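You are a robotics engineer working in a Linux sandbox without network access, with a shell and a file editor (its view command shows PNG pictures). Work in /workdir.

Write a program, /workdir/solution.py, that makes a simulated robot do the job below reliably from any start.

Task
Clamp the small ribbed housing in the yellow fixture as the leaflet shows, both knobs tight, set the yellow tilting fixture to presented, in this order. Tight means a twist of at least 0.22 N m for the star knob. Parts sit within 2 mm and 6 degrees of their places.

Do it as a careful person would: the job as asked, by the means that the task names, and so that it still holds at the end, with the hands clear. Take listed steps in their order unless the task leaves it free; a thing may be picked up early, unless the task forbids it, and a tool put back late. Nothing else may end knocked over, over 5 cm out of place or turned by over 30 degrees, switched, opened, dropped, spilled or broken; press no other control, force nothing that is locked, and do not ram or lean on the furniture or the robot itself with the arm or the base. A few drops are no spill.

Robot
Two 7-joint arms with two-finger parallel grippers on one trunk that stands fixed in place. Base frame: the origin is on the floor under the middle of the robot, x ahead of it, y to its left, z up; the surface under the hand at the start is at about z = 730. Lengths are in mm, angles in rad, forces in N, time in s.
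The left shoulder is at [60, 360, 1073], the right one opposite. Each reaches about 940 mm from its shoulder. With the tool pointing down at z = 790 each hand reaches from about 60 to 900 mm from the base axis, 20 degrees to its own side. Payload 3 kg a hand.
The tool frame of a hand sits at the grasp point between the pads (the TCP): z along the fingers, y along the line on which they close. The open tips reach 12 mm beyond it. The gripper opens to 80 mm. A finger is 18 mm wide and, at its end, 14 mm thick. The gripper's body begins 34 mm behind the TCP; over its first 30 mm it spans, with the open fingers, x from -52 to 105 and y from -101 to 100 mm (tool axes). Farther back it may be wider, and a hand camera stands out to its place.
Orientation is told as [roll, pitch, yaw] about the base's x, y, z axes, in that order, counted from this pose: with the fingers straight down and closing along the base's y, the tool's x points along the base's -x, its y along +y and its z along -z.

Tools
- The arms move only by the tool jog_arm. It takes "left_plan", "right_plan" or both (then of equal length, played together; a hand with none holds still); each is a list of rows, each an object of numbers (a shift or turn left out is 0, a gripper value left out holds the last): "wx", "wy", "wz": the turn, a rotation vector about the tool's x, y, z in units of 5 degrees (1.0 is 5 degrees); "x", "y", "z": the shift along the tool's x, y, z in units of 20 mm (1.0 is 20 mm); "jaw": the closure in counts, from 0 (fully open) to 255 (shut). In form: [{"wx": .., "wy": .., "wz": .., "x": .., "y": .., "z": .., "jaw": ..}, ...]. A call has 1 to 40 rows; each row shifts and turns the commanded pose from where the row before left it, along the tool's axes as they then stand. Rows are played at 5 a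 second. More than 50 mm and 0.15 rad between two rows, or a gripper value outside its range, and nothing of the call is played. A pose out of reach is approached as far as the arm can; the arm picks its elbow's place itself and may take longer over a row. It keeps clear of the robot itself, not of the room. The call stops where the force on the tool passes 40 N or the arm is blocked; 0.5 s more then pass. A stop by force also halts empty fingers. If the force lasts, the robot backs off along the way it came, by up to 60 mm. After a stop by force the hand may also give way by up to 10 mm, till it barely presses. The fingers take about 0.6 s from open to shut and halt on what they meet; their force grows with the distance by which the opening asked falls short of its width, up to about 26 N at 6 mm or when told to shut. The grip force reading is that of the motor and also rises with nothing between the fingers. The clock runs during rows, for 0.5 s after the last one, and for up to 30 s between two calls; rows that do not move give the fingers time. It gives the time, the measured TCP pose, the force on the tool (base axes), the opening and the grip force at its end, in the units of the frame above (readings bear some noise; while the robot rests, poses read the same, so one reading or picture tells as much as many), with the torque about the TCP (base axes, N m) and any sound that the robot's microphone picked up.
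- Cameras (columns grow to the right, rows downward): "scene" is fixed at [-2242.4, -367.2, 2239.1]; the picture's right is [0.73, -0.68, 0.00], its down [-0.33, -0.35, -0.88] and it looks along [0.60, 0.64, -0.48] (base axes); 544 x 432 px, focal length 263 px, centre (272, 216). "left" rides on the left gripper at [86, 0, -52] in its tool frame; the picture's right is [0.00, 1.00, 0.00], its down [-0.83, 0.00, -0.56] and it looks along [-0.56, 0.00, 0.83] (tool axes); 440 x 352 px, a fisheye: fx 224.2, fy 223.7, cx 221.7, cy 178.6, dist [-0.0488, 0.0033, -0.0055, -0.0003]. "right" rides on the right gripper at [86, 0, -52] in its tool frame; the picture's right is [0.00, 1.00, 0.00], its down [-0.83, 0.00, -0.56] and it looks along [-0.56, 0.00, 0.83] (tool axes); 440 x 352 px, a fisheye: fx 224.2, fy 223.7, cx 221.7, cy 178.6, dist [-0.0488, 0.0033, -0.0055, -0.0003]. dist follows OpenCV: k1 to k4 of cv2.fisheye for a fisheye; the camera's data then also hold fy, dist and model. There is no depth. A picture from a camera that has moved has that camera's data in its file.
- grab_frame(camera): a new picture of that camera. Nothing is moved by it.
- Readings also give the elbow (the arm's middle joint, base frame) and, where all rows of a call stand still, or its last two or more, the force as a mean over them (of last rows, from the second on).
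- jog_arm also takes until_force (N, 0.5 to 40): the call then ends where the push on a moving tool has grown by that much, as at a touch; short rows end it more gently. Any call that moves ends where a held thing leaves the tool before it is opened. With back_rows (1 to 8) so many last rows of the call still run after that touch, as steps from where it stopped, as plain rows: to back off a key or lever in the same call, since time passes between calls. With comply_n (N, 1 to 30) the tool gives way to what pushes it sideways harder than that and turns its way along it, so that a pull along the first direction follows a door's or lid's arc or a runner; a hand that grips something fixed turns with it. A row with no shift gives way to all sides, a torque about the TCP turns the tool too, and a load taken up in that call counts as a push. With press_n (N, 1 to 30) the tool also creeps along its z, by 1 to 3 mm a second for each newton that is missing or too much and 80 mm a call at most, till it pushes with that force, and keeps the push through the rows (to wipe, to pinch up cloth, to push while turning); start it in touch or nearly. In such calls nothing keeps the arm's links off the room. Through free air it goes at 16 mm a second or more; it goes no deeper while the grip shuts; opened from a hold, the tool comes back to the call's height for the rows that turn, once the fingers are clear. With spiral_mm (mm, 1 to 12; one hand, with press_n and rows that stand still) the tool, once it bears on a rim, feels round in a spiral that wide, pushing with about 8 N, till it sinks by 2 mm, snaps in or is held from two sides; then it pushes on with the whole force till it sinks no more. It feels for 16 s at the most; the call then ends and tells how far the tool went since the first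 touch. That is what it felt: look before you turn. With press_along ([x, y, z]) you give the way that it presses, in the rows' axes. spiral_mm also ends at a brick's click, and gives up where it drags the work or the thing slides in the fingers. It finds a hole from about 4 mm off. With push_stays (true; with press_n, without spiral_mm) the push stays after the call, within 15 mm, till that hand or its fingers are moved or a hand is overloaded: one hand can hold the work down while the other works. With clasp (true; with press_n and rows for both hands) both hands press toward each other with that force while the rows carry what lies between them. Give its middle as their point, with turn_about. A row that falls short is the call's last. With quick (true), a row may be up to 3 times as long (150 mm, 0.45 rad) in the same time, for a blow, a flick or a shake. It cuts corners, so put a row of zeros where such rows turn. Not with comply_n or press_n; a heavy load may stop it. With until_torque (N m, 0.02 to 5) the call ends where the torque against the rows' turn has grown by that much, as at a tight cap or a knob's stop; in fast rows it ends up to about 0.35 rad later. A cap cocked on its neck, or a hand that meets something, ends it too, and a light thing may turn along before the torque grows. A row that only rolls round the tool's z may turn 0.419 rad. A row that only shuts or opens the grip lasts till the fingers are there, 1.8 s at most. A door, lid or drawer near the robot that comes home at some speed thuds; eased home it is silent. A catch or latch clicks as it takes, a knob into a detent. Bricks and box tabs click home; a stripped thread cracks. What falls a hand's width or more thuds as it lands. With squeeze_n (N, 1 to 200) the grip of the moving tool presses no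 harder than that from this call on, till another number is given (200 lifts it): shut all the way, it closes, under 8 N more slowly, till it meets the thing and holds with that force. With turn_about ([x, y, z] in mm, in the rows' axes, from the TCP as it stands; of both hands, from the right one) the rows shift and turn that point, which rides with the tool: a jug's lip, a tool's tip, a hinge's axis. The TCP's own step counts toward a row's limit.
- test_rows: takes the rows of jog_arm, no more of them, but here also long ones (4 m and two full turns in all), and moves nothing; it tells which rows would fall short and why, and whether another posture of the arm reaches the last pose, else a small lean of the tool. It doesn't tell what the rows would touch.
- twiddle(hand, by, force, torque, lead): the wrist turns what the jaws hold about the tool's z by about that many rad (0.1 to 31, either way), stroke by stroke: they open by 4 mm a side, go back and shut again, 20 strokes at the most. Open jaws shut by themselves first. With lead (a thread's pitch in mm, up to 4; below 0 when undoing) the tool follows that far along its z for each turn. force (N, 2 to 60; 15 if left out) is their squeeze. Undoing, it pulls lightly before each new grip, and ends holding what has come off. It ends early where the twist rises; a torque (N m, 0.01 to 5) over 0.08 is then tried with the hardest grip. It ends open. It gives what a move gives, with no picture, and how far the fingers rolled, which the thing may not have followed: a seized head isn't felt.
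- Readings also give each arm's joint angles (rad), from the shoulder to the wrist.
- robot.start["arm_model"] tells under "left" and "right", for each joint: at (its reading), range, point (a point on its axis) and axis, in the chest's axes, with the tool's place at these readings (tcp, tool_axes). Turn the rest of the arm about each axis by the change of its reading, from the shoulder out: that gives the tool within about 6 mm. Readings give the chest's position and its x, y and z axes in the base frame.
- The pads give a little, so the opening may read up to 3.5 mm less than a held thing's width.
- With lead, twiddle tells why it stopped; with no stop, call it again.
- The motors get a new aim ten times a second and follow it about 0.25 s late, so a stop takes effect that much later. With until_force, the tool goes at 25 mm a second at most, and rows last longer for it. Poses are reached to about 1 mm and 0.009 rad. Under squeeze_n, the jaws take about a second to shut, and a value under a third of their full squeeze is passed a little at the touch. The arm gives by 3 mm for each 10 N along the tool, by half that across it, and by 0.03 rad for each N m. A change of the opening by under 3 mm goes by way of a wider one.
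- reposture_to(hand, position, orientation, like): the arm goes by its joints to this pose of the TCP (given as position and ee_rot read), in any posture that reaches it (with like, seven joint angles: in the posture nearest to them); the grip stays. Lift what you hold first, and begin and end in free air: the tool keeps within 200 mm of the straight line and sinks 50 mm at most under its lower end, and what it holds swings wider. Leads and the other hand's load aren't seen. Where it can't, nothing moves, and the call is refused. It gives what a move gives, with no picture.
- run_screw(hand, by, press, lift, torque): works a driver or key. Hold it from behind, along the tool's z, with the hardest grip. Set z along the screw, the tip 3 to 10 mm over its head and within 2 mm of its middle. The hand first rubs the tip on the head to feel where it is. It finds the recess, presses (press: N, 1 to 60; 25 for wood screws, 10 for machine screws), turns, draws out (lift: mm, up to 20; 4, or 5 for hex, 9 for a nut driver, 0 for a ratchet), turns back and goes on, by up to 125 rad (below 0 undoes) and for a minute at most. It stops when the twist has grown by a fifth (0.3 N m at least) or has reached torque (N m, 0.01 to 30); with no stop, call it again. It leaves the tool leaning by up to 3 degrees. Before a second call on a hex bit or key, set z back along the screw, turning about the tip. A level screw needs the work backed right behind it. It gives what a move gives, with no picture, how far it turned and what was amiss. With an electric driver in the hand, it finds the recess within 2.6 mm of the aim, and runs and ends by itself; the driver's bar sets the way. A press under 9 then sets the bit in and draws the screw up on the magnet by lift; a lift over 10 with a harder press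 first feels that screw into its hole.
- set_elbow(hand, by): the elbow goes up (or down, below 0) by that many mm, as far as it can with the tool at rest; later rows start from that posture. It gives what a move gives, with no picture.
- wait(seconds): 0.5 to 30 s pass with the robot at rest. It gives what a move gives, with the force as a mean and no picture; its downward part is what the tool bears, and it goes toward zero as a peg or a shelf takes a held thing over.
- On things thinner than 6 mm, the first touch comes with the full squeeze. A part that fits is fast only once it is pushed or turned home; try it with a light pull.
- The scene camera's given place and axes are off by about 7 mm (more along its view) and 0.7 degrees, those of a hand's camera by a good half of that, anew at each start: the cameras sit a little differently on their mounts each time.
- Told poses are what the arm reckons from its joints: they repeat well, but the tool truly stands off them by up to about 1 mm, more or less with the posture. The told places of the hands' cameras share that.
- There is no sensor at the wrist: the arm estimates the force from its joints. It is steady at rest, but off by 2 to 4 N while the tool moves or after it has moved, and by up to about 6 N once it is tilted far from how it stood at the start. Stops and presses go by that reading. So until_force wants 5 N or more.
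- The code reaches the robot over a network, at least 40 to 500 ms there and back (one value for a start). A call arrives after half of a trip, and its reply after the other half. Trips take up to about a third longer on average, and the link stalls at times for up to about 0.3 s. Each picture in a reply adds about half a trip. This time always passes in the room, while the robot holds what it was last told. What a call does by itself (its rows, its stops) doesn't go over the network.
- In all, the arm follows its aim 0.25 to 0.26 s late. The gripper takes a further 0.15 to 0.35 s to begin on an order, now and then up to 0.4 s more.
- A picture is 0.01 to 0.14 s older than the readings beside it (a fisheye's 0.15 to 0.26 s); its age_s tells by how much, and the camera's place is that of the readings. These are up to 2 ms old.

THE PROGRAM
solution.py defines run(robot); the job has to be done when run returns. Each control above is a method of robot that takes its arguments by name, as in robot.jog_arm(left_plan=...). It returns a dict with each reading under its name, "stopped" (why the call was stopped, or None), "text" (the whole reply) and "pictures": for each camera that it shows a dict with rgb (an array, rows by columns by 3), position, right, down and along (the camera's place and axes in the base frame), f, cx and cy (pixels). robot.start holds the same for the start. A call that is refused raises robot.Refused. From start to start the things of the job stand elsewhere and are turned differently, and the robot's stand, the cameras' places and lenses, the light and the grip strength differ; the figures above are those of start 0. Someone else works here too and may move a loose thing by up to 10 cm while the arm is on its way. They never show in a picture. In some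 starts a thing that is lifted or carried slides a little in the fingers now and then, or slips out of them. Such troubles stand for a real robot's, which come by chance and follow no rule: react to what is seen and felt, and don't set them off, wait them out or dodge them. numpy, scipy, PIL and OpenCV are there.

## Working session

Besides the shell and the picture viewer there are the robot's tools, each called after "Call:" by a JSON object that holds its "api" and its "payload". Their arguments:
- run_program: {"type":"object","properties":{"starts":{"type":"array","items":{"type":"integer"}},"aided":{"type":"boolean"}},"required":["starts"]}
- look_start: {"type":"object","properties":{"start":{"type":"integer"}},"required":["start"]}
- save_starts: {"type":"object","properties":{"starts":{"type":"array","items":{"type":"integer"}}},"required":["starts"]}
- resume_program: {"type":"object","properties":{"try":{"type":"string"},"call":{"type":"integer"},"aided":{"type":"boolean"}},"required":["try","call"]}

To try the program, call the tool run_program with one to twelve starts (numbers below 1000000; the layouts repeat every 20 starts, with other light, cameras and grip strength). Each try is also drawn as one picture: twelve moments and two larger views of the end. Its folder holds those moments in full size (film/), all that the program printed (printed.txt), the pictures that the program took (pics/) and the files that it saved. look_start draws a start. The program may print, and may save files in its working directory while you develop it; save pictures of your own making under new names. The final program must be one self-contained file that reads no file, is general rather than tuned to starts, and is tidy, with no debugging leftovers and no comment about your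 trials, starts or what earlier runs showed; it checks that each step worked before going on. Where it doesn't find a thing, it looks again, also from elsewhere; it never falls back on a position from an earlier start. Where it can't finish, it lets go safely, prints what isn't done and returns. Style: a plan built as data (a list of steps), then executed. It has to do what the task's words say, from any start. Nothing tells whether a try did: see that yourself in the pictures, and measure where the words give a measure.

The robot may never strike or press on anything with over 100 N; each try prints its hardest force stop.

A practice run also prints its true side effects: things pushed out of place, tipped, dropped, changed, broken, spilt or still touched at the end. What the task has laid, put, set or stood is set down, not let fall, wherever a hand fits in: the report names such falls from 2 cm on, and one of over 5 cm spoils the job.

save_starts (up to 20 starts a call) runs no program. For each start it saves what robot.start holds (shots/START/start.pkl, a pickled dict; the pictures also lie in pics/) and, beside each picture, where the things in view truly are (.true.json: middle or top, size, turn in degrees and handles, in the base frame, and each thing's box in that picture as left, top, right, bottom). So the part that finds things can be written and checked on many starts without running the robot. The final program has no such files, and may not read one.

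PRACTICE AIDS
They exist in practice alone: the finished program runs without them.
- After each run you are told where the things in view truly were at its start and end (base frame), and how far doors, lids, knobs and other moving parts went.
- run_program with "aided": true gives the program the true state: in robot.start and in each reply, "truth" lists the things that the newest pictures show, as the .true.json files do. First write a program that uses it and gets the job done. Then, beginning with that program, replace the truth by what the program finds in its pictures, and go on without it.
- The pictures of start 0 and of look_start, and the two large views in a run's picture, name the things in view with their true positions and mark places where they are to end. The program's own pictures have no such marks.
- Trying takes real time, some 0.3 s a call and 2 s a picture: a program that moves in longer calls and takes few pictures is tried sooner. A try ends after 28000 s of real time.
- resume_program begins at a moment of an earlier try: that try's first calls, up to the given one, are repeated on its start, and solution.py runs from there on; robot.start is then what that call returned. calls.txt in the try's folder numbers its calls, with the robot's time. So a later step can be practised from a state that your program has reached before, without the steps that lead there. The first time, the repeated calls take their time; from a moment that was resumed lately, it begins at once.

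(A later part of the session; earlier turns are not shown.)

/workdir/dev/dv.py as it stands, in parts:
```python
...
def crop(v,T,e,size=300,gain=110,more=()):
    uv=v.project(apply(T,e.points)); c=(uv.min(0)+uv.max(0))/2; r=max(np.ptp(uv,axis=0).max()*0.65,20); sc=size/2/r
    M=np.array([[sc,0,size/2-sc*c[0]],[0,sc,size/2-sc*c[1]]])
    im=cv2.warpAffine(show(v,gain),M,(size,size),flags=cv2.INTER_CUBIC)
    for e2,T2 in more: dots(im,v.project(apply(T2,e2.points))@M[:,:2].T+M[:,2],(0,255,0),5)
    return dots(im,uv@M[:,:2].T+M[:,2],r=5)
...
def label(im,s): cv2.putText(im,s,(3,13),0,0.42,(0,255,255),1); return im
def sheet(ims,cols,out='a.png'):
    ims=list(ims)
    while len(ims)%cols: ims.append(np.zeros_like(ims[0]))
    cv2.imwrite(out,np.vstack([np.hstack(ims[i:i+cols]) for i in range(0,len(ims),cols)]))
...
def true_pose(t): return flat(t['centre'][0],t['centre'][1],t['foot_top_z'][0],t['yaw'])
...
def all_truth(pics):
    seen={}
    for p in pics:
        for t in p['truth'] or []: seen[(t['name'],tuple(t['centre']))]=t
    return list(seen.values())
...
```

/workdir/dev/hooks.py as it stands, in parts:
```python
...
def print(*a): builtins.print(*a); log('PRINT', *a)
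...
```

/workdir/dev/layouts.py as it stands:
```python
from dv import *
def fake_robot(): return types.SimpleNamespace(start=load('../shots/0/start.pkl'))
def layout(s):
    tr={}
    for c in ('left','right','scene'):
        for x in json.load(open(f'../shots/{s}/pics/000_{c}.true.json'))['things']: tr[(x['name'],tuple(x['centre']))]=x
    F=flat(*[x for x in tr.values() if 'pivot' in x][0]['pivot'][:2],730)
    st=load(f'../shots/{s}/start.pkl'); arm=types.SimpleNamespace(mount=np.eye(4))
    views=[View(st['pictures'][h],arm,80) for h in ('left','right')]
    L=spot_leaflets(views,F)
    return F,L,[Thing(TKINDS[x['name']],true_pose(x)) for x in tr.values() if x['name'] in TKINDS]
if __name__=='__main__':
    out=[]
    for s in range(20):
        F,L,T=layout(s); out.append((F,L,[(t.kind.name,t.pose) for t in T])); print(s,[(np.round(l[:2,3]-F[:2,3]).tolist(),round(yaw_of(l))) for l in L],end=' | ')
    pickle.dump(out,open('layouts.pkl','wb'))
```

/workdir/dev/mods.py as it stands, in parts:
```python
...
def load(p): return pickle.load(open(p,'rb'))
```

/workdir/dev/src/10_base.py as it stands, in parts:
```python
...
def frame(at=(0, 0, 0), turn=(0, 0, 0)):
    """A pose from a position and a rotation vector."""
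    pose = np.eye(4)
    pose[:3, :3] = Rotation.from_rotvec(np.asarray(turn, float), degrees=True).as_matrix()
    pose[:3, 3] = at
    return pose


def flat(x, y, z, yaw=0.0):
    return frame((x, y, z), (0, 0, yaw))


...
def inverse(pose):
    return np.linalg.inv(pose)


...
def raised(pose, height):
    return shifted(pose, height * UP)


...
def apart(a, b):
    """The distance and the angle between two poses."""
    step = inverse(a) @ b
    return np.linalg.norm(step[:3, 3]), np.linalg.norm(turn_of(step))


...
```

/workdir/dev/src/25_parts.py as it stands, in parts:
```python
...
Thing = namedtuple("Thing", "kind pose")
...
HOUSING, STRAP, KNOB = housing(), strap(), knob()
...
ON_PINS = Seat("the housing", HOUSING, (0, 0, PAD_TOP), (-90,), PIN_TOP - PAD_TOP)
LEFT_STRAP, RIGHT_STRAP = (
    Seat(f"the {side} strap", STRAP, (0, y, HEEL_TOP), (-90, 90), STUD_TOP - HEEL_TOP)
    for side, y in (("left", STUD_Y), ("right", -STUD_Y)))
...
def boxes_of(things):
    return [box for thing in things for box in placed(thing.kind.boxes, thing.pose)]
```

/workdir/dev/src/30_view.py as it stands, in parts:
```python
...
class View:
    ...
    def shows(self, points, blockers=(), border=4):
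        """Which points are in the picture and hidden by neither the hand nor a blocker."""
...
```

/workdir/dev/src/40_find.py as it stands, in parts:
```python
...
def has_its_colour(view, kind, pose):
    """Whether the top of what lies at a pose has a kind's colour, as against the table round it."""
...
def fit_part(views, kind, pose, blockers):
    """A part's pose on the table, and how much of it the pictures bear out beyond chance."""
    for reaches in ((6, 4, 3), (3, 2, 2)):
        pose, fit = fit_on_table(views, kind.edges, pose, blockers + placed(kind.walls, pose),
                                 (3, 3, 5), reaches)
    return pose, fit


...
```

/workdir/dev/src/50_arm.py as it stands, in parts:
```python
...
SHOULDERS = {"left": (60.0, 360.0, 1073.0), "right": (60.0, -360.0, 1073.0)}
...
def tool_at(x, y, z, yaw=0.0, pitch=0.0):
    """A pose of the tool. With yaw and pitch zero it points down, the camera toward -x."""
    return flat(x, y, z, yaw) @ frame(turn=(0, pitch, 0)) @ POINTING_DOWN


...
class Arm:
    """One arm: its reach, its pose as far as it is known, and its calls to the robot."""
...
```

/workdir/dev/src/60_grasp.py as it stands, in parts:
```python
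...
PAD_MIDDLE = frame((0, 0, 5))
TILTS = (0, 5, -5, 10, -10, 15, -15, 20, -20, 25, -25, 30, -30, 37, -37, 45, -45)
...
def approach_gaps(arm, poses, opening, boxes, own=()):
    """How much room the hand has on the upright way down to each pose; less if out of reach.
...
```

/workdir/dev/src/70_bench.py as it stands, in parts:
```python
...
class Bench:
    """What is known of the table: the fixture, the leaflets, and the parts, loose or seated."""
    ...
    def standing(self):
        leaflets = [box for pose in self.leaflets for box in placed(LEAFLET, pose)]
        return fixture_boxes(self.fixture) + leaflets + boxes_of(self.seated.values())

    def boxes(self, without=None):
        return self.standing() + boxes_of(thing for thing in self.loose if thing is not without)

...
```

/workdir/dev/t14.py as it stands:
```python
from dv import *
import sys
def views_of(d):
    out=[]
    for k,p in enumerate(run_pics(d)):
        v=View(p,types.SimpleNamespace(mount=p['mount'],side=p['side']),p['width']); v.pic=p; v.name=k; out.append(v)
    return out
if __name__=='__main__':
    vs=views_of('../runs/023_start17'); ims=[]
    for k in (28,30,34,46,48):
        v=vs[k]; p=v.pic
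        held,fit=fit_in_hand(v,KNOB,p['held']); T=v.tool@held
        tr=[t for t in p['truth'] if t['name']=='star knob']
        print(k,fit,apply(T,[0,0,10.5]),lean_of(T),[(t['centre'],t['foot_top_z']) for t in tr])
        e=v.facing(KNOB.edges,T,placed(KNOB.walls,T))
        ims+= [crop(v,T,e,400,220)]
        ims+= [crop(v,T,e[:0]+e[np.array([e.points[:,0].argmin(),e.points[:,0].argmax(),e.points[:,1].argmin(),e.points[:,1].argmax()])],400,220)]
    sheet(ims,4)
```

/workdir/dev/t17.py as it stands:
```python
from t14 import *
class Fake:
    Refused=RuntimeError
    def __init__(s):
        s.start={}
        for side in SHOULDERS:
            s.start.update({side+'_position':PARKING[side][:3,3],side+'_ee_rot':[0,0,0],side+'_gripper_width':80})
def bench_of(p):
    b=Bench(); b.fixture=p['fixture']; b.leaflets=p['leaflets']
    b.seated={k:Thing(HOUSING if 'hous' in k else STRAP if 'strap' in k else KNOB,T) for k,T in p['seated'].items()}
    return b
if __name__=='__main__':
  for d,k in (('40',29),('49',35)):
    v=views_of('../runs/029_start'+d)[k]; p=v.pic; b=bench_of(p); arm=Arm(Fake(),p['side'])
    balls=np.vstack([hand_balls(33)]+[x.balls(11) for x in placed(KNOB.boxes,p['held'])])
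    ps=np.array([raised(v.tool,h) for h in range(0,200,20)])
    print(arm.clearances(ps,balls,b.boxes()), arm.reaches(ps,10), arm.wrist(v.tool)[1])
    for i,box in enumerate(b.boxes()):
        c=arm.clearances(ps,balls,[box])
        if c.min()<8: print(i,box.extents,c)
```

Call:
{"api": "run_program", "payload": {"starts": [92,112,132,75,95,115,96,116,136,62,65,77], "aided": true}}

```text
start 92: the program ran to its end; ended at 851 s after 458 calls; force stops 0; side effects: sl seal was pushed out of place; picture: runs/039_start92/film.png
truly, at the start (base frame, mm): small ribbed housing middle [562.0, 107.0, 752.0], turned -150.0 degrees; clamp strap middle [820.0, 294.0, 735.0], turned -157.0 degrees; clamp strap middle [853.0, 31.0, 735.0], turned 58.0 degrees; star knob middle [657.0, -275.0, 740.0], turned 104.0 degrees; star knob middle [795.0, -155.0, 740.0], turned 71.0 degrees; yellow tilting fixture middle [731.0, 68.0, 795.0], turned to -0.0 degrees (shut 0.0, open 40.0); oil seal middle [688.0, -353.0, 736.0], turned -90.0 degrees
truly, at the end (base frame, mm): small ribbed housing middle [719.0, 82.0, 809.0], turned -90.0 degrees; clamp strap middle [702.0, 162.0, 829.0], turned 90.0 degrees; clamp strap middle [702.0, 3.0, 830.0], turned 90.0 degrees; star knob middle [692.0, 162.0, 841.0], turned -135.0 degrees; star knob middle [692.0, 2.0, 841.0], turned -114.0 degrees; yellow tilting fixture middle [733.0, 68.0, 798.0], turned to 40.0 degrees (shut 0.0, open 40.0)
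truly, parts that move: yellow tilting fixture turns from 0 (shut) to 40 (open) degrees: -0 at the start, -0 to 40 on the way, 40 at the end
  trouble: something slipped from the right hand
  trouble: something slipped from the right hand
Done: the housing is clamped and the fixture is presented.

start 112: the program ran to its end; ended at 731 s after 381 calls; force stops 0; side effects: none; picture: runs/039_start112/film.png
truly, at the start (base frame, mm): small ribbed housing middle [562.0, 107.0, 752.0], turned -150.0 degrees; clamp strap middle [820.0, 294.0, 735.0], turned -157.0 degrees; clamp strap middle [853.0, 31.0, 735.0], turned 58.0 degrees; star knob middle [657.0, -275.0, 740.0], turned 104.0 degrees; star knob middle [795.0, -155.0, 740.0], turned 71.0 degrees; yellow tilting fixture middle [731.0, 68.0, 795.0], turned to -0.0 degrees (shut 0.0, open 40.0); oil seal middle [688.0, -353.0, 736.0], turned -90.0 degrees
truly, at the end (base frame, mm): small ribbed housing middle [719.0, 82.0, 809.0], turned -90.0 degrees; clamp strap middle [701.0, 161.0, 829.0], turned 89.0 degrees; clamp strap middle [702.0, 3.0, 829.0], turned 89.0 degrees; star knob middle [692.0, 2.0, 841.0], turned 85.0 degrees; star knob middle [692.0, 162.0, 841.0], turned -23.0 degrees; yellow tilting fixture middle [733.0, 68.0, 798.0], turned to 40.0 degrees (shut 0.0, open 40.0)
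truly, parts that move: yellow tilting fixture turns from 0 (shut) to 40 (open) degrees: -0 at the start, -0 to 40 on the way, 40 at the end
Done: the housing is clamped and the fixture is presented.

start 132: the program ran to its end; ended at 786 s after 434 calls; force stops 0; side effects: sl seal was pushed out of place; picture: runs/039_start132/film.png
truly, at the start (base frame, mm): small ribbed housing middle [562.0, 107.0, 752.0], turned -150.0 degrees; clamp strap middle [820.0, 294.0, 735.0], turned -157.0 degrees; clamp strap middle [853.0, 31.0, 735.0], turned 58.0 degrees; star knob middle [657.0, -275.0, 740.0], turned 104.0 degrees; star knob middle [795.0, -155.0, 740.0], turned 71.0 degrees; yellow tilting fixture middle [731.0, 68.0, 795.0], turned to -0.0 degrees (shut 0.0, open 40.0); oil seal middle [688.0, -353.0, 736.0], turned -90.0 degrees; wide bore plug middle [773.0, -353.0, 738.0], turned -90.0 degrees
truly, at the end (base frame, mm): small ribbed housing middle [719.0, 82.0, 809.0], turned -90.0 degrees; clamp strap middle [701.0, 162.0, 829.0], turned 89.0 degrees; clamp strap middle [702.0, 2.0, 830.0], turned 91.0 degrees; star knob middle [692.0, 162.0, 841.0], turned -168.0 degrees; star knob middle [692.0, 2.0, 841.0], turned -99.0 degrees; yellow tilting fixture middle [733.0, 68.0, 798.0], turned to 40.0 degrees (shut 0.0, open 40.0)
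truly, parts that move: yellow tilting fixture turns from 0 (shut) to 40 (open) degrees: -0 at the start, -0 to 40 on the way, 40 at the end
  trouble: the right hand closed to 0 mm on the knob
Done: the housing is clamped and the fixture is presented.

start 75: the program ran to its end; ended at 662 s after 360 calls; force stops 0; side effects: none; picture: runs/039_start75/film.png
truly, at the start (base frame, mm): small ribbed housing middle [562.0, 200.0, 752.0], turned 67.0 degrees; clamp strap middle [497.0, 17.0, 735.0], turned 16.0 degrees; clamp strap middle [735.0, 312.0, 735.0], turned -118.0 degrees; star knob middle [830.0, -131.0, 740.0], turned -82.0 degrees; star knob middle [820.0, 57.0, 740.0], turned -51.0 degrees; yellow tilting fixture middle [681.0, -32.0, 795.0], turned to -0.0 degrees (shut 0.0, open 40.0); oil seal middle [638.0, -453.0, 736.0], turned -90.0 degrees
truly, at the end (base frame, mm): small ribbed housing middle [669.0, -18.0, 809.0], turned -90.0 degrees; clamp strap middle [652.0, 61.0, 829.0], turned -89.0 degrees; clamp strap middle [652.0, -98.0, 830.0], turned 90.0 degrees; star knob middle [642.0, -98.0, 841.0], turned -41.0 degrees; star knob middle [642.0, 62.0, 841.0], turned 88.0 degrees; yellow tilting fixture middle [683.0, -32.0, 798.0], turned to 40.0 degrees (shut 0.0, open 40.0); oil seal middle [638.0, -453.0, 736.0], turned -90.0 degrees
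truly, parts that move: yellow tilting fixture turns from 0 (shut) to 40 (open) degrees: -0 at the start, -0 to 40 on the way, 40 at the end
Done: the housing is clamped and the fixture is presented.

start 95: the program ran to its end; ended at 1057 s after 470 calls; force stops 0; side effects: none; picture: runs/039_start95/film.png
truly, at the start (base frame, mm): small ribbed housing middle [562.0, 200.0, 752.0], turned 67.0 degrees; clamp strap middle [497.0, 17.0, 735.0], turned 16.0 degrees; clamp strap middle [735.0, 312.0, 735.0], turned -118.0 degrees; star knob middle [830.0, -131.0, 740.0], turned -82.0 degrees; star knob middle [820.0, 57.0, 740.0], turned -51.0 degrees; yellow tilting fixture middle [681.0, -32.0, 795.0], turned to -0.0 degrees (shut 0.0, open 40.0)
truly, at the end (base frame, mm): small ribbed housing middle [669.0, -18.0, 809.0], turned -90.0 degrees; clamp strap middle [652.0, 62.0, 830.0], turned -90.0 degrees; clamp strap middle [652.0, -98.0, 830.0], turned 89.0 degrees; star knob middle [642.0, -98.0, 841.0], turned -28.0 degrees; star knob middle [642.0, 62.0, 841.0], turned 90.0 degrees; yellow tilting fixture middle [683.0, -32.0, 798.0], turned to 40.0 degrees (shut 0.0, open 40.0); oil seal middle [638.0, -453.0, 736.0], turned -90.0 degrees
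truly, parts that move: yellow tilting fixture turns from 0 (shut) to 40 (open) degrees: -0 at the start, -0 to 40 on the way, 40 at the end
Done: the housing is clamped and the fixture is presented.

start 115: the program ran to its end; ended at 1029 s after 488 calls; force stops 0; side effects: none; picture: runs/039_start115/film.png
truly, at the start (base frame, mm): small ribbed housing middle [562.0, 200.0, 752.0], turned 67.0 degrees; clamp strap middle [497.0, 17.0, 735.0], turned 16.0 degrees; clamp strap middle [735.0, 312.0, 735.0], turned -118.0 degrees; star knob middle [830.0, -131.0, 740.0], turned -82.0 degrees; star knob middle [820.0, 57.0, 740.0], turned -51.0 degrees; yellow tilting fixture middle [681.0, -32.0, 795.0], turned to -0.0 degrees (shut 0.0, open 40.0)
truly, at the end (base frame, mm): small ribbed housing middle [669.0, -18.0, 809.0], turned -90.0 degrees; clamp strap middle [651.0, 61.0, 829.0], turned -90.0 degrees; clamp strap middle [652.0, -98.0, 829.0], turned 89.0 degrees; star knob middle [642.0, -98.0, 841.0], turned 9.0 degrees; star knob middle [642.0, 62.0, 841.0], turned 86.0 degrees; yellow tilting fixture middle [683.0, -32.0, 798.0], turned to 40.0 degrees (shut 0.0, open 40.0); oil seal middle [638.0, -453.0, 736.0], turned -90.0 degrees
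truly, parts that move: yellow tilting fixture turns from 0 (shut) to 40 (open) degrees: -0 at the start, -0 to 40 on the way, 40 at the end
  trouble: something slipped from the left hand
  trouble: the right fingertip misses the knob
  trouble: the right fingertip misses the knob
Done: the housing is clamped and the fixture is presented.

start 96: the program ran to its end; ended at 902 s after 434 calls; force stops 0; side effects: none; picture: runs/039_start96/film.png
truly, at the start (base frame, mm): small ribbed housing middle [502.0, 148.0, 752.0], turned 162.0 degrees; clamp strap middle [779.0, 298.0, 735.0], turned 142.0 degrees; clamp strap middle [845.0, 10.0, 735.0], turned -105.0 degrees; star knob middle [837.0, -74.0, 740.0], turned -80.0 degrees; star knob middle [723.0, -309.0, 740.0], turned 169.0 degrees; yellow tilting fixture middle [731.0, -82.0, 795.0], turned to -0.0 degrees (shut 0.0, open 40.0); oil seal middle [688.0, -503.0, 736.0], turned -90.0 degrees
truly, at the end (base frame, mm): small ribbed housing middle [728.0, -68.0, 812.0], turned -89.0 degrees; clamp strap middle [728.0, 12.0, 839.0], turned 89.0 degrees; clamp strap middle [729.0, -148.0, 839.0], turned 90.0 degrees; star knob middle [847.0, -100.0, 747.0], turned -165.0 degrees; star knob middle [728.0, 12.0, 855.0], turned -23.0 degrees; yellow tilting fixture middle [731.0, -82.0, 795.0], turned to -0.0 degrees (shut 0.0, open 40.0)
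truly, parts that move: yellow tilting fixture turns from 0 (shut) to 40 (open) degrees: -0 at the start, -0 to 0.3 on the way, -0 at the end
  trouble: no knob is in sight and within reach
  trouble: the right hand closed to 21 mm on the knob
  trouble: no knob is in sight and within reach
  trouble: no knob is in sight and within reach
  trouble: no knob is in sight and within reach
  trouble: no knob is in sight and within reach
Not done: put on the right knob; run the right knob down; tighten the right knob; tighten the left knob; try the right knob again; tilt the fixture to presented; take the hands away

start 116: the program ran to its end; ended at 947 s after 511 calls; force stops 0; side effects: sl seal was pushed out of place; picture: runs/039_start116/film.png
truly, at the start (base frame, mm): small ribbed housing middle [502.0, 148.0, 752.0], turned 162.0 degrees; clamp strap middle [779.0, 298.0, 735.0], turned 142.0 degrees; clamp strap middle [845.0, 10.0, 735.0], turned -105.0 degrees; star knob middle [837.0, -74.0, 740.0], turned -80.0 degrees; star knob middle [723.0, -308.0, 740.0], turned 169.0 degrees; yellow tilting fixture middle [731.0, -82.0, 795.0], turned to -0.0 degrees (shut 0.0, open 40.0)
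truly, at the end (base frame, mm): small ribbed housing middle [728.0, -68.0, 812.0], turned -90.0 degrees; clamp strap middle [728.0, 13.0, 839.0], turned 89.0 degrees; clamp strap middle [729.0, -148.0, 839.0], turned 89.0 degrees; star knob middle [450.0, -26.0, 747.0], turned 49.0 degrees; star knob middle [728.0, 12.0, 855.0], turned -19.0 degrees; yellow tilting fixture middle [731.0, -82.0, 795.0], turned to 0.1 degrees (shut 0.0, open 40.0)
truly, parts that move: yellow tilting fixture turns from 0 (shut) to 40 (open) degrees: -0 at the start, -0 to 0.1 on the way, 0.1 at the end
  trouble: the left arm was stopped: stopped in row 2 (left hand): the arm was blocked; the commanded pose is now the measured one
  trouble: no knob is in sight and within reach
  trouble: no knob is in sight and within reach
  trouble: the right hand closed to 0 mm on the knob
  trouble: no knob is in sight and within reach
  trouble: the knob sits oddly in the right hand
  trouble: no knob is in sight and within reach
Not done: put on the right knob; run the right knob down; tighten the right knob; tighten the left knob; try the right knob again; tilt the fixture to presented; take the hands away

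start 136: the program crashed; ended at 1406 s after 739 calls; force stops 0; side effects: none; picture: runs/039_start136/film.png
truly, at the start (base frame, mm): small ribbed housing middle [502.0, 148.0, 752.0], turned 162.0 degrees; clamp strap middle [779.0, 298.0, 735.0], turned 142.0 degrees; clamp strap middle [845.0, 10.0, 735.0], turned -105.0 degrees; star knob middle [837.0, -74.0, 740.0], turned -80.0 degrees; star knob middle [723.0, -309.0, 740.0], turned 169.0 degrees; yellow tilting fixture middle [731.0, -82.0, 795.0], turned to -0.0 degrees (shut 0.0, open 40.0)
truly, at the end (base frame, mm): small ribbed housing middle [719.0, -68.0, 809.0], turned -90.0 degrees; clamp strap middle [701.0, 11.0, 829.0], turned -90.0 degrees; clamp strap middle [702.0, -149.0, 829.0], turned 89.0 degrees; star knob middle [692.0, -148.0, 841.0], turned 99.0 degrees; star knob middle [692.0, 12.0, 841.0], turned 106.0 degrees; yellow tilting fixture middle [733.0, -82.0, 798.0], turned to 39.9 degrees (shut 0.0, open 40.0); leaflet middle [1014.0, 15.0, 863.0], turned -94.0 degrees
truly, parts that move: yellow tilting fixture turns from 0 (shut) to 40 (open) degrees: -0 at the start, -0 to 40 on the way, 39.9 at the end
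  trouble: something slipped from the left hand
  trouble: something slipped from the left hand
  trouble: the right hand closed to 0 mm on the knob
  trouble: the fixture is tilted by only 37 degrees
  trouble: the fixture is tilted by only 36 degrees
  trouble: the fixture is tilted by only 36 degrees
time limit

start 62: the program ran to its end; ended at 1075 s after 534 calls; force stops 0; side effects: none; picture: runs/039_start62/film.png
truly, at the start (base frame, mm): small ribbed housing middle [724.0, 243.0, 752.0], turned 110.0 degrees; clamp strap middle [472.0, 127.0, 735.0], turned -126.0 degrees; clamp strap middle [751.0, -5.0, 735.0], turned 46.0 degrees; star knob middle [500.0, -62.0, 740.0], turned -30.0 degrees; star knob middle [597.0, -292.0, 740.0], turned -109.0 degrees; yellow tilting fixture middle [631.0, -32.0, 795.0], turned to -0.0 degrees (shut 0.0, open 40.0); oil seal middle [588.0, -453.0, 736.0], turned -90.0 degrees
truly, at the end (base frame, mm): small ribbed housing middle [619.0, -18.0, 809.0], turned -90.0 degrees; clamp strap middle [601.0, 63.0, 829.0], turned 89.0 degrees; clamp strap middle [602.0, -99.0, 830.0], turned -91.0 degrees; star knob middle [592.0, -98.0, 841.0], turned -50.0 degrees; star knob middle [592.0, 62.0, 841.0], turned -63.0 degrees; yellow tilting fixture middle [633.0, -32.0, 798.0], turned to 40.0 degrees (shut 0.0, open 40.0); oil seal middle [588.0, -453.0, 736.0], turned -90.0 degrees; wide bore plug middle [673.0, -453.0, 738.0], turned -90.0 degrees
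truly, parts that move: yellow tilting fixture turns from 0 (shut) to 40 (open) degrees: -0 at the start, -0 to 40 on the way, 40 at the end
  trouble: something slipped from the right hand
Done: the housing is clamped and the fixture is presented.

start 65: the program ran to its end; ended at 1149 s after 584 calls; force stops 0; side effects: none; picture: runs/039_start65/film.png
truly, at the start (base frame, mm): small ribbed housing middle [531.0, 229.0, 752.0], turned -135.0 degrees; clamp strap middle [648.0, 262.0, 735.0], turned 115.0 degrees; clamp strap middle [821.0, 54.0, 735.0], turned 36.0 degrees; star knob middle [533.0, -123.0, 740.0], turned 164.0 degrees; star knob middle [742.0, -249.0, 740.0], turned 132.0 degrees; yellow tilting fixture middle [681.0, -32.0, 795.0], turned to -0.0 degrees (shut 0.0, open 40.0); oil seal middle [638.0, -453.0, 736.0], turned -90.0 degrees; wide bore plug middle [723.0, -453.0, 738.0], turned -90.0 degrees
truly, at the end (base frame, mm): small ribbed housing middle [669.0, -18.0, 809.0], turned -90.0 degrees; clamp strap middle [651.0, 61.0, 829.0], turned 90.0 degrees; clamp strap middle [652.0, -98.0, 830.0], turned 90.0 degrees; star knob middle [642.0, 62.0, 841.0], turned 18.0 degrees; star knob middle [642.0, -98.0, 841.0], turned -142.0 degrees; yellow tilting fixture middle [683.0, -32.0, 798.0], turned to 40.0 degrees (shut 0.0, open 40.0); oil seal middle [638.0, -453.0, 736.0], turned -90.0 degrees
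truly, parts that move: yellow tilting fixture turns from 0 (shut) to 40 (open) degrees: -0 at the start, -0 to 40 on the way, 40 at the end
  trouble: something slipped from the right hand
  trouble: something slipped from the right hand
  trouble: something slipped from the right hand
Done: the housing is clamped and the fixture is presented.

start 77: the program ran to its end; ended at 770 s after 364 calls; force stops 0; side effects: none; picture: runs/039_start77/film.png
truly, at the start (base frame, mm): small ribbed housing middle [391.0, 287.0, 752.0], turned -63.0 degrees; clamp strap middle [610.0, 400.0, 735.0], turned 144.0 degrees; clamp strap middle [692.0, 235.0, 735.0], turned -81.0 degrees; star knob middle [579.0, -136.0, 740.0], turned 149.0 degrees; star knob middle [717.0, 12.0, 740.0], turned 114.0 degrees; yellow tilting fixture middle [581.0, 68.0, 795.0], turned to -0.0 degrees (shut 0.0, open 40.0); leaflet middle [869.0, 91.0, 863.0], turned -86.0 degrees
truly, at the end (base frame, mm): small ribbed housing middle [569.0, 82.0, 809.0], turned -90.0 degrees; clamp strap middle [551.0, 162.0, 829.0], turned 89.0 degrees; clamp strap middle [552.0, 2.0, 829.0], turned 90.0 degrees; star knob middle [542.0, 2.0, 841.0], turned 105.0 degrees; star knob middle [542.0, 162.0, 841.0], turned 34.0 degrees; yellow tilting fixture middle [583.0, 68.0, 798.0], turned to 40.0 degrees (shut 0.0, open 40.0); oil seal middle [538.0, -353.0, 736.0], turned -90.0 degrees; wide bore plug middle [623.0, -353.0, 738.0], turned -90.0 degrees
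truly, parts that move: yellow tilting fixture turns from 0 (shut) to 40 (open) degrees: -0 at the start, -0 to 40 on the way, 40 at the end
Done: the housing is clamped and the fixture is presented.
```

```bash
cd /workdir/runs; F="fit_near\|fit_in_hand\| aim\| sits\|stop .* the force on the tool changed\|feel left\|  pic\|free_yaws\|approach $\|take $\|examine $"; for s in 92 132; do echo == $s; grep -v "$F" 039_start$s/log.txt | cut -c1-170 | sed -n '/install the left knob/,/tighten/p' | head -70; done
```

```text
== 92
[158 260s] install the left knob
[158 260s]   easiest_carry knob2 [656, -275, 730]y44 right [657, -274, 752]y64t20 (0, 20, 34, True) open 58 -> seat [727, 162, 851]y-165 cost 3.1 (2.1)
[164 272s]   notice k[656, -274, 730]y44 k[684, -349, 730]y35 
[167 278s]   grip right 33.0 23.8
[168 279s] insert 
[185 300s] run_down the left knob
[185 300s] install the left knob
[224 400s]   wind False turns 5.30 (5.3, 0.35, 20) 
[224 400s] install the right knob
[224 400s]   easiest_carry knob2 [684, -349, 730]y35 right [684, -349, 752]y-35t0 (0, 290, 34, True) open 58 -> seat [727, 2, 851]y75 cost 0.1 
[230 409s]   notice k[678, -348, 730]y47 
[233 414s]   stop right  the held thing left the tool; the commanded pose  [679.0, -348.0, 753.0] F [-0.4 -0.4  0.4] T [ 0.06 -0.2  -0.08] w 0.0
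[233 414s] PRINT   trouble: something slipped from the right hand
[233 414s] recover 
[233 414s] look_for 
[241 423s]   strangers [[796.0, -159.0], [832.0, -159.0]] 
[252 439s]   identify ('knob2', '[795, -155, 730]y12') (2.9)
[252 439s] install the right knob
[252 439s]   easiest_carry knob2 [795, -155, 730]y12 right [795, -155, 752]y152t0 (0, 140, 34, True) open 58 -> seat [727, 2, 851]y-135 cost 0.1 
[256 447s]   elbow [ 382.  -366.  1128.1] -0.874 -> [ 371. -314. 1162.] -0.34
[257 447s]   notice k[796, -155, 730]y11 
[260 453s]   grip right 33.0 23.9
[261 454s]   stop right  the held thing left the tool; the commanded pose  [795.0, -154.0, 812.0] F [-0.4  0.1  0.5] T [-0.03 -0.15 -0.06] w 0.0
[261 454s] PRINT   trouble: something slipped from the right hand
[261 454s] recover 
[261 454s] look_for 
[268 466s]   strangers [[799.0, -150.0], [983.0, -88.0], [833.0, -138.0]] 
[279 482s]   identify ('knob2', '[795, -148, 730]y14') (2.9)
[279 482s] install the right knob
[279 482s]   easiest_carry knob2 [795, -148, 730]y14 right [795, -148, 752]y154t0 (0, 140, 34, True) open 58 -> seat [727, 2, 851]y-135 cost 0.1 
[283 490s]   elbow [ 370.  -318.  1168.1] -0.38 -> [ 364.2 -299.  1173.9] -0.206
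[285 491s]   notice k[795, -149, 730]y14 
[288 497s]   grip right 33.0 24.3
[289 499s] insert 
[306 519s] run_down the right knob
[306 519s] install the right knob
[360 636s]   wind False turns 5.30 (5.3, 0.35, 20) 
[360 636s] tighten the right knob
== 132
[162 260s] install the left knob
[162 260s]   easiest_carry knob2 [656, -274, 730]y45 right [656, -273, 752]y95t20 (0, 50, 34, True) open 58 -> seat [728, 162, 851]y165 cost 3.1 (2.0)
[168 272s]   notice k[656, -277, 730]y44 k[685, -354, 730]y31 
[171 278s]   grip right 32.8 38.4
[172 279s] insert 
[188 298s] run_down the left knob
[188 298s] install the left knob
[227 399s]   wind False turns 5.30 (5.3, 0.35, 20) 
[227 399s] install the right knob
[227 399s]   easiest_carry knob2 [685, -354, 730]y31 right [685, -354, 752]y-39t0 (0, 290, 34, True) open 58 -> seat [728, 2, 851]y75 cost 0.1 
[233 408s]   notice k[676, -348, 730]y38 
[236 415s]   grip right 0.0 29.6
[236 415s] PRINT   trouble: the right hand closed to 0 mm on the knob
[236 415s] recover 
[236 415s] look_for 
[244 424s]   strangers [[796.0, -160.0], [832.0, -160.0]] 
[255 440s]   identify None (2.9)
[268 461s]   identify None (2.9)
[268 461s] install the right knob
[268 461s] survey 
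[283 484s]   spot_leaflets ['[942, 125, 730]y-1', '[930, -534, 730]y0'] 
[283 484s]   notice k[796, -154, 730]y12 (2.3)
[283 484s]   strangers [] (2.3)
[283 484s]   easiest_carry knob2 [796, -154, 730]y12 right [796, -154, 752]y122t0 (0, 110, 34, True) open 58 -> seat [728, 2, 851]y-105 cost 0.1 
[289 500s]   elbow [ 375.1 -329.9 1153.2] -0.503 -> [ 373.1 -319.9 1158. ] -0.398
[290 500s]   notice k[796, -156, 730]y11 
[293 506s]   grip right 33.0 38.0
[294 507s] insert 
[311 526s] run_down the right knob
[311 526s] install the right knob
[365 649s]   wind False turns 5.30 (5.3, 0.35, 20) 
[365 649s] tighten the right knob
```

```bash
cd /workdir/dev; cat > t35.py <<'E'
from t17 import *
import sys
rows=[]; ims=[]
for d in sorted(glob.glob('../runs/03[69]_start*')):
    vs=views_of(d); alltr=all_truth([v.pic for v in vs])
    others=[t for t in alltr if t['name'] in('oil seal','wide bore plug')]
    for v in vs:
        p=v.pic
        if p['tag'] not in('approach','lay_down','examine','look_for') or p['held'] is not None or p['fixture'] is None: continue
        b=bench_of(p)
        for t in (p['truth'] or []):
            if t['name'] in('star knob','oil seal','wide bore plug') and t['foot_top_z'][0]<731 and t.get('tilt',0)<3:
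                T=true_pose(t); dist=apart(v.camera,T)[0]
                if dist>260 or not v.shows(raised(T,21)[None,:3,3],b.standing(),25)[0]: continue
                best=max((fit_part([v],KNOB,T@flat(0,0,0,y),b.standing()) for y in ((0,) if 'knob' in t['name'] else (0,20,40))),key=lambda r:r[1].support)
                rows.append((t['name'],round(dist),round(best[1].support,2),best[1].count,has_its_colour(v,KNOB,best[0]),d[-7:],v.name))
                if 'knob' not in t['name'] and len(ims)<12 and dist<190: ims.append(label(crop(v,best[0],KNOB.edges[::3],200),f'{dist:.0f} {best[1].support:.2f}'))
for n in ('oil seal','wide bore plug'): print(n,sorted([r[1:5] for r in rows if r[0]==n]))
k=[r for r in rows if r[0]=='star knob']
for lo,hi in((0,150),(150,200),(200,260)):
    s=np.array([r[2] for r in k if lo<=r[1]<hi]); print(lo,hi,len(s),np.percentile(s,[0,5,10,25,50,90]),np.mean([r[4] for r in k if lo<=r[1]<hi]))
sheet(ims,6)
E
python t35.py
```

```text
oil seal [(163, np.float64(0.27), 157, True), (168, np.float64(0.25), 158, True), (168, np.float64(0.26), 156, True), (169, np.float64(0.32), 147, True), (178, np.float64(0.38), 152, True)]
wide bore plug [(203, np.float64(0.22), 156, False), (219, np.float64(0.32), 175, False), (221, np.float64(0.36), 122, False), (222, np.float64(0.37), 164, False), (255, np.float64(0.35), 182, False)]
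0 150 8 [0.38 0.38 0.38 0.39 0.4  0.57] 0.25
150 200 110 [0.44 0.49 0.53 0.58 0.65 0.71] 1.0
200 260 48 [0.52 0.59 0.6  0.64 0.71 0.77] 0.8333333333333334
```

```bash
cd /workdir/runs; F="fit_near\|fit_in_hand\| aim\| sits\|stop .* the force on the tool changed\|  pic\|free_yaws\|approach $\|take $\|examine $\|leaflets\|recover\|look_for\|install the r"; for s in 96 116; do echo == $s; grep -v "$F" 039_start$s/log.txt | cut -c1-170 | sed -n '/run_down the left knob/,/tighten/p' | head -75; done
```

```text
== 96
[216 423s] run_down the left knob
[216 423s] install the left knob
[223 437s]   feel left 0.0 
[244 500s]   stop left  the torque grew by the amount asked; the commande [728.0, 11.0, 865.0] F [ 2.3 -1.2  1.8] T [-0.31  0.23  0.25] w 33.0
[255 531s]   wind False turns 5.30 (5.3, 0.35, 20) 
[255 531s]   easiest_carry knob2 [838, -76, 730]y40 right [839, -59, 768]y174t19 (0, 0, 0, False) open 0 -> drag [850, -96, 730]y40 cost 18.4 (10.9)
[259 548s]   grip right 0.0 21.2
[261 556s]   elbow [ 369.1 -282.  1145.2] -0.038 -> [ 369.1 -282.  1145.2] -0.038
[263 558s]   notice k[838, -74, 730]y40 
[263 558s] drag 
[264 561s]   feel left 0.0 
[266 565s]   feel left 8.9 
[275 582s]   strangers [[856.0, -92.0], [890.0, -104.0], [862.0, -128.0]] 
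[288 601s]   identify ('knob8', '[851, -96, 730]y89') (2.7)
[288 601s]   easiest_carry None (9.6)
[288 601s] PRINT   trouble: no knob is in sight and within reach
[288 601s] survey 
[304 637s]   notice k[851, -97, 730]y45 (2.4)
[304 637s]   strangers [[1002.0, -198.0], [968.0, -184.0]] (2.3)
[304 637s]   easiest_carry knob2 [851, -97, 730]y45 right [850, -98, 752]y-165t15 (0, 150, 34, True) open 58 -> seat [728, -148, 851]y-105 cost 3.8 
[310 658s]   elbow [ 349.9 -248.  1171.9] 0.141 -> [ 349.9 -248.  1171.9] 0.143
[312 660s]   notice k[855, -97, 730]y38 
[314 664s]   feel left 0.0 
[315 666s]   grip right 21.0 30.7
[315 666s] PRINT   trouble: the right hand closed to 21 mm on the knob
[324 686s]   strangers [[855.0, -95.0], [889.0, -83.0], [821.0, -107.0]] 
[337 705s]   identify ('knob13', '[845, -95, 730]y106') (3.4)
[337 705s]   easiest_carry None (1.6)
[337 705s] PRINT   trouble: no knob is in sight and within reach
[337 705s] survey 
[352 734s]   notice  (2.4)
[352 734s]   strangers [[854.0, -98.0], [1040.0, -190.0], [890.0, -100.0]] (2.3)
[367 766s]   identify ('knob9', '[846, -98, 730]y-75') (3.2)
[367 766s]   easiest_carry None (1.6)
[367 766s] PRINT   trouble: no knob is in sight and within reach
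[367 766s] survey 
[382 796s]   notice  (2.9)
[382 796s]   strangers [[854.0, -98.0], [1034.0, -190.0], [998.0, -188.0]] (2.8)
[397 829s]   identify ('knob13', '[845, -94, 730]y105') (3.1)
[397 829s]   easiest_carry None (1.5)
[397 829s] PRINT   trouble: no knob is in sight and within reach
[397 829s] survey 
[412 856s]   notice  (2.4)
[412 856s]   strangers [[878.0, -98.0], [1004.0, -198.0], [972.0, -180.0]] (2.3)
[423 882s]   identify None (1.8)
[428 890s]   identify None 
[431 893s]   identify None 
[431 893s]   easiest_carry None 
[431 893s] PRINT   trouble: no knob is in sight and within reach
[434 902s] PRINT Not done: put on the right knob; run the right knob down; tighten the right knob; tighten the left knob; try the right knob again; tilt the fixture to pr
== 116
[217 382s] run_down the left knob
[217 382s] install the left knob
[224 395s]   feel left 0.0 
[256 482s]   wind False turns 5.30 (5.3, 0.35, 20) 
[256 482s]   easiest_carry knob2 [836, -75, 730]y40 right [837, -59, 768]y178t20 (0, 0, 0, False) open 0 -> drag [856, -110, 730]y40 cost 19.2 (10.9)
[260 500s]   grip right 0.0 27.7
[262 508s]   elbow [ 367.  -282.9 1155.1] 0.026 -> [ 367.  -282.9 1155.1] 0.026
[264 510s]   notice k[838, -74, 730]y40 
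[264 510s] drag 
[265 513s]   feel left 0.0 
[267 516s]   feel left 9.2 
[277 536s]   strangers [[865.0, -102.0], [901.0, -106.0], [877.0, -136.0]] 
[287 547s]   identify ('knob6', '[858, -106, 730]y105') (2.5)
[287 547s]   easiest_carry None (8.3)
[287 547s] PRINT   trouble: no knob is in sight and within reach
[287 547s] survey 
[303 581s]   notice  (2.2)
[303 581s]   strangers [[886.0, -110.0], [994.0, -196.0], [962.0, -178.0]] (2.2)
[316 605s]   identify None (2.6)
[321 613s]   identify None 
[324 616s]   identify None 
[324 616s]   easiest_carry None 
[324 616s] PRINT   trouble: no knob is in sight and within reach
[324 616s] survey 
[339 638s]   notice k[688, -495, 730]y53 (2.3)
[339 638s]   strangers [[860.0, -106.0], [896.0, -108.0], [1042.0, -196.0]] (2.2)
[339 638s]   easiest_carry knob2 [688, -495, 730]y53 right [688, -495, 752]y-17t0 (0, 290, 34, True) open 58 -> seat [728, -148, 851]y75 cost 0.0 
[345 652s]   notice k[681, -500, 730]y39 
[347 657s]   feel left 0.0 
[348 658s]   grip right 38.2 35.4
[349 660s] insert 
[362 674s]   feel left 0.0 
[377 694s]   feel left 0.0 
[378 695s]   grip right 0.0 23.7
[378 695s] PRINT   trouble: the right hand closed to 0 mm on the knob
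[386 704s]   strangers [[865.0, -103.0], [901.0, -105.0], [831.0, -115.0]] 
[396 716s]   identify ('knob6', '[858, -106, 730]y105') (3.2)
[396 716s]   easiest_carry None (9.2)
[396 716s] PRINT   trouble: no knob is in sight and within reach
[396 716s] survey 
[411 750s]   notice k[858, -109, 730]y48 (3.0)
[411 750s]   strangers [[1036.0, -196.0], [1000.0, -198.0], [968.0, -180.0]] (3.0)
[411 750s]   easiest_carry knob2 [858, -109, 730]y48 right [857, -110, 752]y-152t15 (0, 160, 34, True) open 58 -> seat [728, -148, 851]y-105 cost 6.7 (7.4)
[417 778s]   elbow [ 354.  -249.1 1162.1] 0.304 -> [ 354.  -249.1 1163. ] 0.305
[419 780s]   notice k[862, -106, 730]y39 
[421 784s]   feel left 0.0 
[422 786s]   grip right 30.0 35.0
[423 788s] insert 
[425 789s] lay_aside 
[425 789s] lay_down 
[431 803s]   feel left 3.3 
[434 806s]   notice  
[441 815s]   strangers [[455.0, -25.0], [435.0, -55.0], [485.0, -5.0]] 
[450 828s]   identify None (2.9)
[459 847s]   identify None (2.9)
[468 866s]   identify None (2.9)
[468 866s] survey 
[482 888s]   notice  (2.4)
[482 888s]   strangers [[448.0, -24.0], [992.0, -196.0], [876.0, -154.0]] (2.3)
[493 910s]   identify None (3.0)
[498 922s]   identify None 
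[508 937s]   identify None (1.8)
[508 937s]   easiest_carry None 
[508 937s] PRINT   trouble: no knob is in sight and within reach
[511 947s] PRINT Not done: put on the right knob; run the right knob down; tighten the right knob; tighten the left knob; try the right knob again; tilt the fixture to pr
```

```bash
cd /workdir/dev; cat > t36.py <<'E'
from t17 import *
import sys
ims=[]
for d,lo in (('96',555),('116',505)):
    vs=views_of('../runs/039_start'+d); last=None
    for v in vs:
        p=v.pic
        if p['t']<lo or p['tag'] not in('examine','approach','insert'): continue
        for t in p['truth'] or []:
            if t['name']=='star knob' and t['centre'][2]<790:
                key=(tuple(t['centre']),t['yaw'],t['tilt'],tuple(t['foot_top_z']))
                if key!=last: print(d,v.name,round(p['t']),key); n=0
                last=key; n+=1
                T=flat(*t['centre'][:2],730)
                if n<=3 and v.shows(np.array([t['centre']]),[],20)[0]: ims.append(label(crop(v,T,KNOB.edges[:1]+KNOB.edges[[20,45,70,100]],200,150),f'{d} {v.name} tilt{t["tilt"]}'))
sheet(ims,6)
E
python t36.py; grep -v "  pic" ../runs/039_start136/log.txt | cut -c1-170 | grep -v "fit_near\|fit_in_hand\| aim\| sits\|free_yaws\|approach $\|take $\|examine $\|leaflets\|recover\|look_for\|install the r" | sed -n '/run_down the left knob/,/tighten/p' | head -60
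```

```text
96 46 558 ((837.0, -74.0, 740.0), -80.0, 0, (730.0, 751.0))
96 49 586 ((851.0, -99.0, 743.0), -77.0, 41, (723.0, 764.0))
96 59 691 ((847.0, -100.0, 747.0), -165.0, 90, (726.0, 768.0))
116 46 510 ((837.0, -74.0, 740.0), -80.0, 0, (730.0, 751.0))
116 49 538 ((859.0, -110.0, 743.0), -79.0, 41, (723.0, 764.0))
116 86 819 ((450.0, -26.0, 747.0), 49.0, 90, (729.0, 765.0))
[385 640s] run_down the left knob
[385 640s] install the left knob
[392 653s]   feel left 0.0 
[424 740s]   wind False turns 5.30 (5.3, 0.35, 20) 
[424 740s]   easiest_carry knob2 [836, -74, 730]y42 right [836, -55, 767]y-180t16 (0, 0, 0, False) open 0 -> drag [856, -108, 730]y42 cost 19.1 (12.3)
[428 758s]   grip right 0.0 14.7
[429 765s]   elbow [ 358.  -251.  1148.9] 0.227 -> [ 358.  -251.  1148.9] 0.227
[431 766s]   notice k[838, -74, 730]y38 
[431 766s] drag 
[432 769s]   feel left 0.0 
[433 771s]   stop right  the force on the tool changed by as much as was a [836.0, -56.0, 767.0] F [0.8 1.  0.1] T [-0.2   0.12 -0.09] w 0.0
[434 772s]   stop right  the force on the tool changed by as much as was a [835.0, -56.0, 766.0] F [ 0.7  1.7 -0.2] T [-0.23  0.19 -0.12] w 0.0
[434 772s]   feel left 9.0 
[444 791s]   strangers [[861.0, -117.0], [1029.0, -213.0], [999.0, -193.0]] 
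[457 808s]   identify ('knob2', '[857, -118, 730]y29') (3.0)
[457 808s]   easiest_carry knob2 [857, -118, 730]y29 right [856, -117, 752]y159t20 (0, 130, 34, True) open 58 -> seat [728, -149, 851]y-91 cost 4.9 
[461 817s]   elbow [ 355.9 -227.9 1115.9] 0.047 -> [ 355.9 -227.9 1115.9] 0.047
[462 817s]   notice k[858, -117, 730]y31 
[464 822s]   feel left 0.0 
[465 824s]   grip right 33.0 19.2
[466 825s] insert 
[478 840s]   stop right  the force on the tool changed by as much as was a [729.0, -149.0, 874.0] F [-0.7  1.1  1.4] T [-0.19 -0.07  0.16] w 33.0
[479 841s]   feel left 0.0 
[482 845s] run_down the right knob
[487 851s]   feel left 0.0 
[555 990s]   wind False turns 5.30 (5.3, 0.35, 20) 
[555 990s] tighten the right knob
```

View /workdir/dev/a.png

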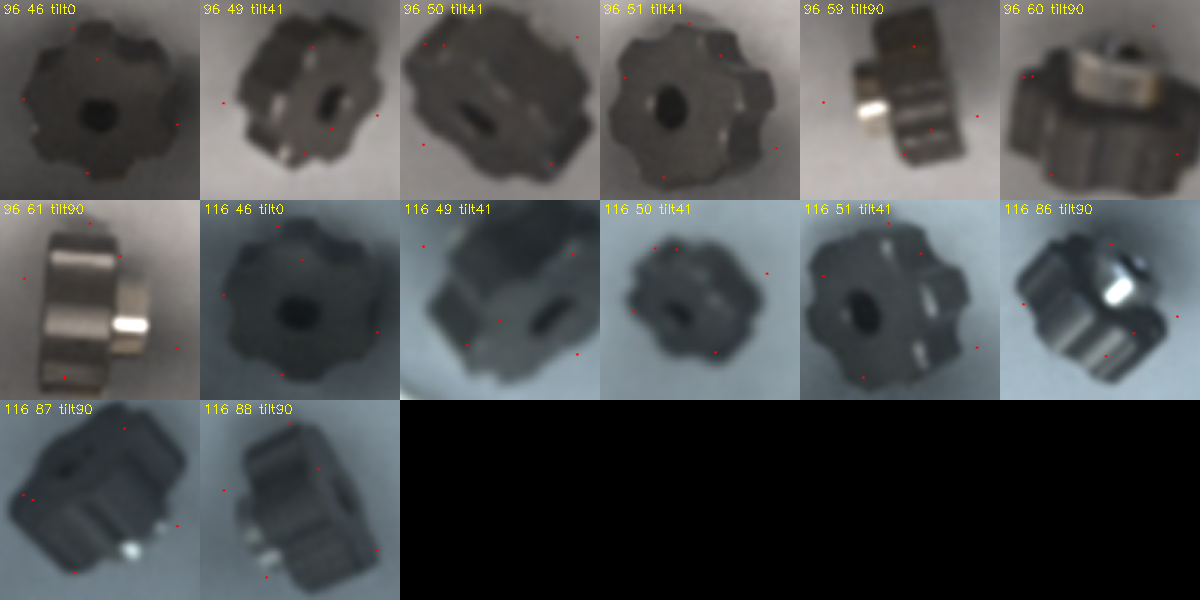

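```bash
cd /workdir/dev; cat > t37.py <<'E'
from layouts import *
from t17 import Fake
K={k.name:k for k in (HOUSING,STRAP,KNOB)}
LY=load('layouts.pkl')
def best(s,xy,offs,rolls,lifts,openings=(47,)):
    F,L,T=LY[s]; arms=[Arm(Fake(),x) for x in SHOULDERS]; b=Bench(); b.fixture,b.leaflets=F,L
    for seat in (ON_PINS,LEFT_STRAP,RIGHT_STRAP): b.seated[seat.name]=Thing(seat.kind,F@flat(*seat.place,-90))
    P=min((p for n,p in T if n=='knob'),key=lambda p:np.linalg.norm(p[:2,3]-xy)); th=Thing(KNOB,P)
    out=[]
    for arm in arms:
        ch=list(itertools.product(range(0,360,10),TILTS,rolls,offs,lifts))
        poses=[]
        for yaw,t,r,o,l in ch:
            h=max(17+l,2+7*math.cos(math.radians(t))+9*abs(math.sin(math.radians(t)))+37.5*abs(math.sin(math.radians(r))))
            poses.append(flat(*P[:3,3],yaw)@tool_at(o,0,h,0,t)@frame(turn=(r,0,0))@inverse(PAD_MIDDLE))
        g=approach_gaps(arm,np.array(poses),47,b.boxes(),boxes_of([th]))
        for i in np.argsort(-g)[:3]: out.append((round(g[i],1),arm.side[0],ch[i]))
        out.append((-99,int((g>2.5).sum())))
    return sorted(out,key=lambda o:-o[0])[:3],[o[1] for o in out if o[0]==-99]
for s,xy in((15,(830,-131)),(16,(837,-74))):
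    for offs,rolls,lifts in(((0,),(0,),(0,)),((0,),(0,),(0,4)),((-5,0,5),(0,),(0,)),((-5,0,5),(0,),(0,4)),((0,),(-12,-6,0,6,12),(0,)),((-5,0,5),(-12,0,12),(4,))):
        print(s,offs,rolls,lifts,best(s,xy,offs,rolls,lifts),flush=True)
E
python t37.py
```

```text
15 (0,) (0,) (0,) ([(np.float64(-0.8), 'r', (120, 30, 0, 0, 0)), (np.float64(-0.8), 'r', (300, -30, 0, 0, 0)), (np.float64(-1.3), 'r', (300, -25, 0, 0, 0))], [0, 0])
15 (0,) (0,) (0, 4) ([(np.float64(1.6), 'r', (120, 30, 0, 0, 4)), (np.float64(1.6), 'r', (300, -30, 0, 0, 4)), (np.float64(0.3), 'r', (300, -25, 0, 0, 4))], [0, 0])
15 (-5, 0, 5) (0,) (0,) ([(np.float64(1.3), 'r', (300, -25, 0, -5, 0)), (np.float64(1.3), 'r', (120, 25, 0, 5, 0)), (np.float64(-0.8), 'r', (120, 30, 0, 0, 0))], [0, 0])
15 (-5, 0, 5) (0,) (0, 4) ([(np.float64(2.7), 'r', (300, -25, 0, -5, 4)), (np.float64(2.7), 'r', (120, 25, 0, 5, 4)), (np.float64(1.6), 'r', (120, 30, 0, 0, 4))], [0, 2])
15 (0,) (-12, -6, 0, 6, 12) (0,) ([(np.float64(2.5), 'r', (350, -30, -6, 0, 0)), (np.float64(2.5), 'r', (350, -30, 6, 0, 0)), (np.float64(2.5), 'r', (10, -30, -6, 0, 0))], [0, 0])
15 (-5, 0, 5) (-12, 0, 12) (4,) ([(np.float64(2.7), 'r', (300, -25, 0, -5, 4)), (np.float64(2.7), 'r', (120, 25, 0, 5, 4)), (np.float64(2.1), 'r', (150, 20, -12, 5, 4))], [0, 2])
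16 (0,) (0,) (0,) ([(np.float64(-7.3), 'r', (210, 15, 0, 0, 0)), (np.float64(-7.4), 'r', (200, 15, 0, 0, 0)), (np.float64(-7.4), 'r', (160, 15, 0, 0, 0))], [0, 0])
16 (0,) (0,) (0, 4) ([(np.float64(-6.4), 'r', (350, -37, 0, 0, 4)), (np.float64(-6.4), 'r', (0, -37, 0, 0, 4)), (np.float64(-6.4), 'r', (30, -37, 0, 0, 4))], [0, 0])
16 (-5, 0, 5) (0,) (0,) ([(np.float64(-2.7), 'r', (200, 15, 0, -5, 0)), (np.float64(-3.5), 'r', (180, 15, 0, -5, 0)), (np.float64(-3.9), 'r', (170, 15, 0, -5, 0))], [0, 0])
16 (-5, 0, 5) (0,) (0, 4) ([(np.float64(-2.7), 'r', (200, 15, 0, -5, 4)), (np.float64(-2.7), 'r', (200, 15, 0, -5, 0)), (np.float64(-3.5), 'r', (180, 15, 0, -5, 0))], [0, 0])
16 (0,) (-12, -6, 0, 6, 12) (0,) ([(np.float64(2.5), 'r', (350, -30, 6, 0, 0)), (np.float64(2.5), 'r', (70, -30, -6, 0, 0)), (np.float64(2.5), 'r', (50, -30, 6, 0, 0))], [0, 0])
16 (-5, 0, 5) (-12, 0, 12) (4,) ([(np.float64(3.2), 'r', (200, 15, 12, -5, 4)), (np.float64(1.8), 'r', (200, 10, 12, 5, 4)), (np.float64(1.3), 'r', (180, 10, 12, -5, 4))], [0, 1])
```

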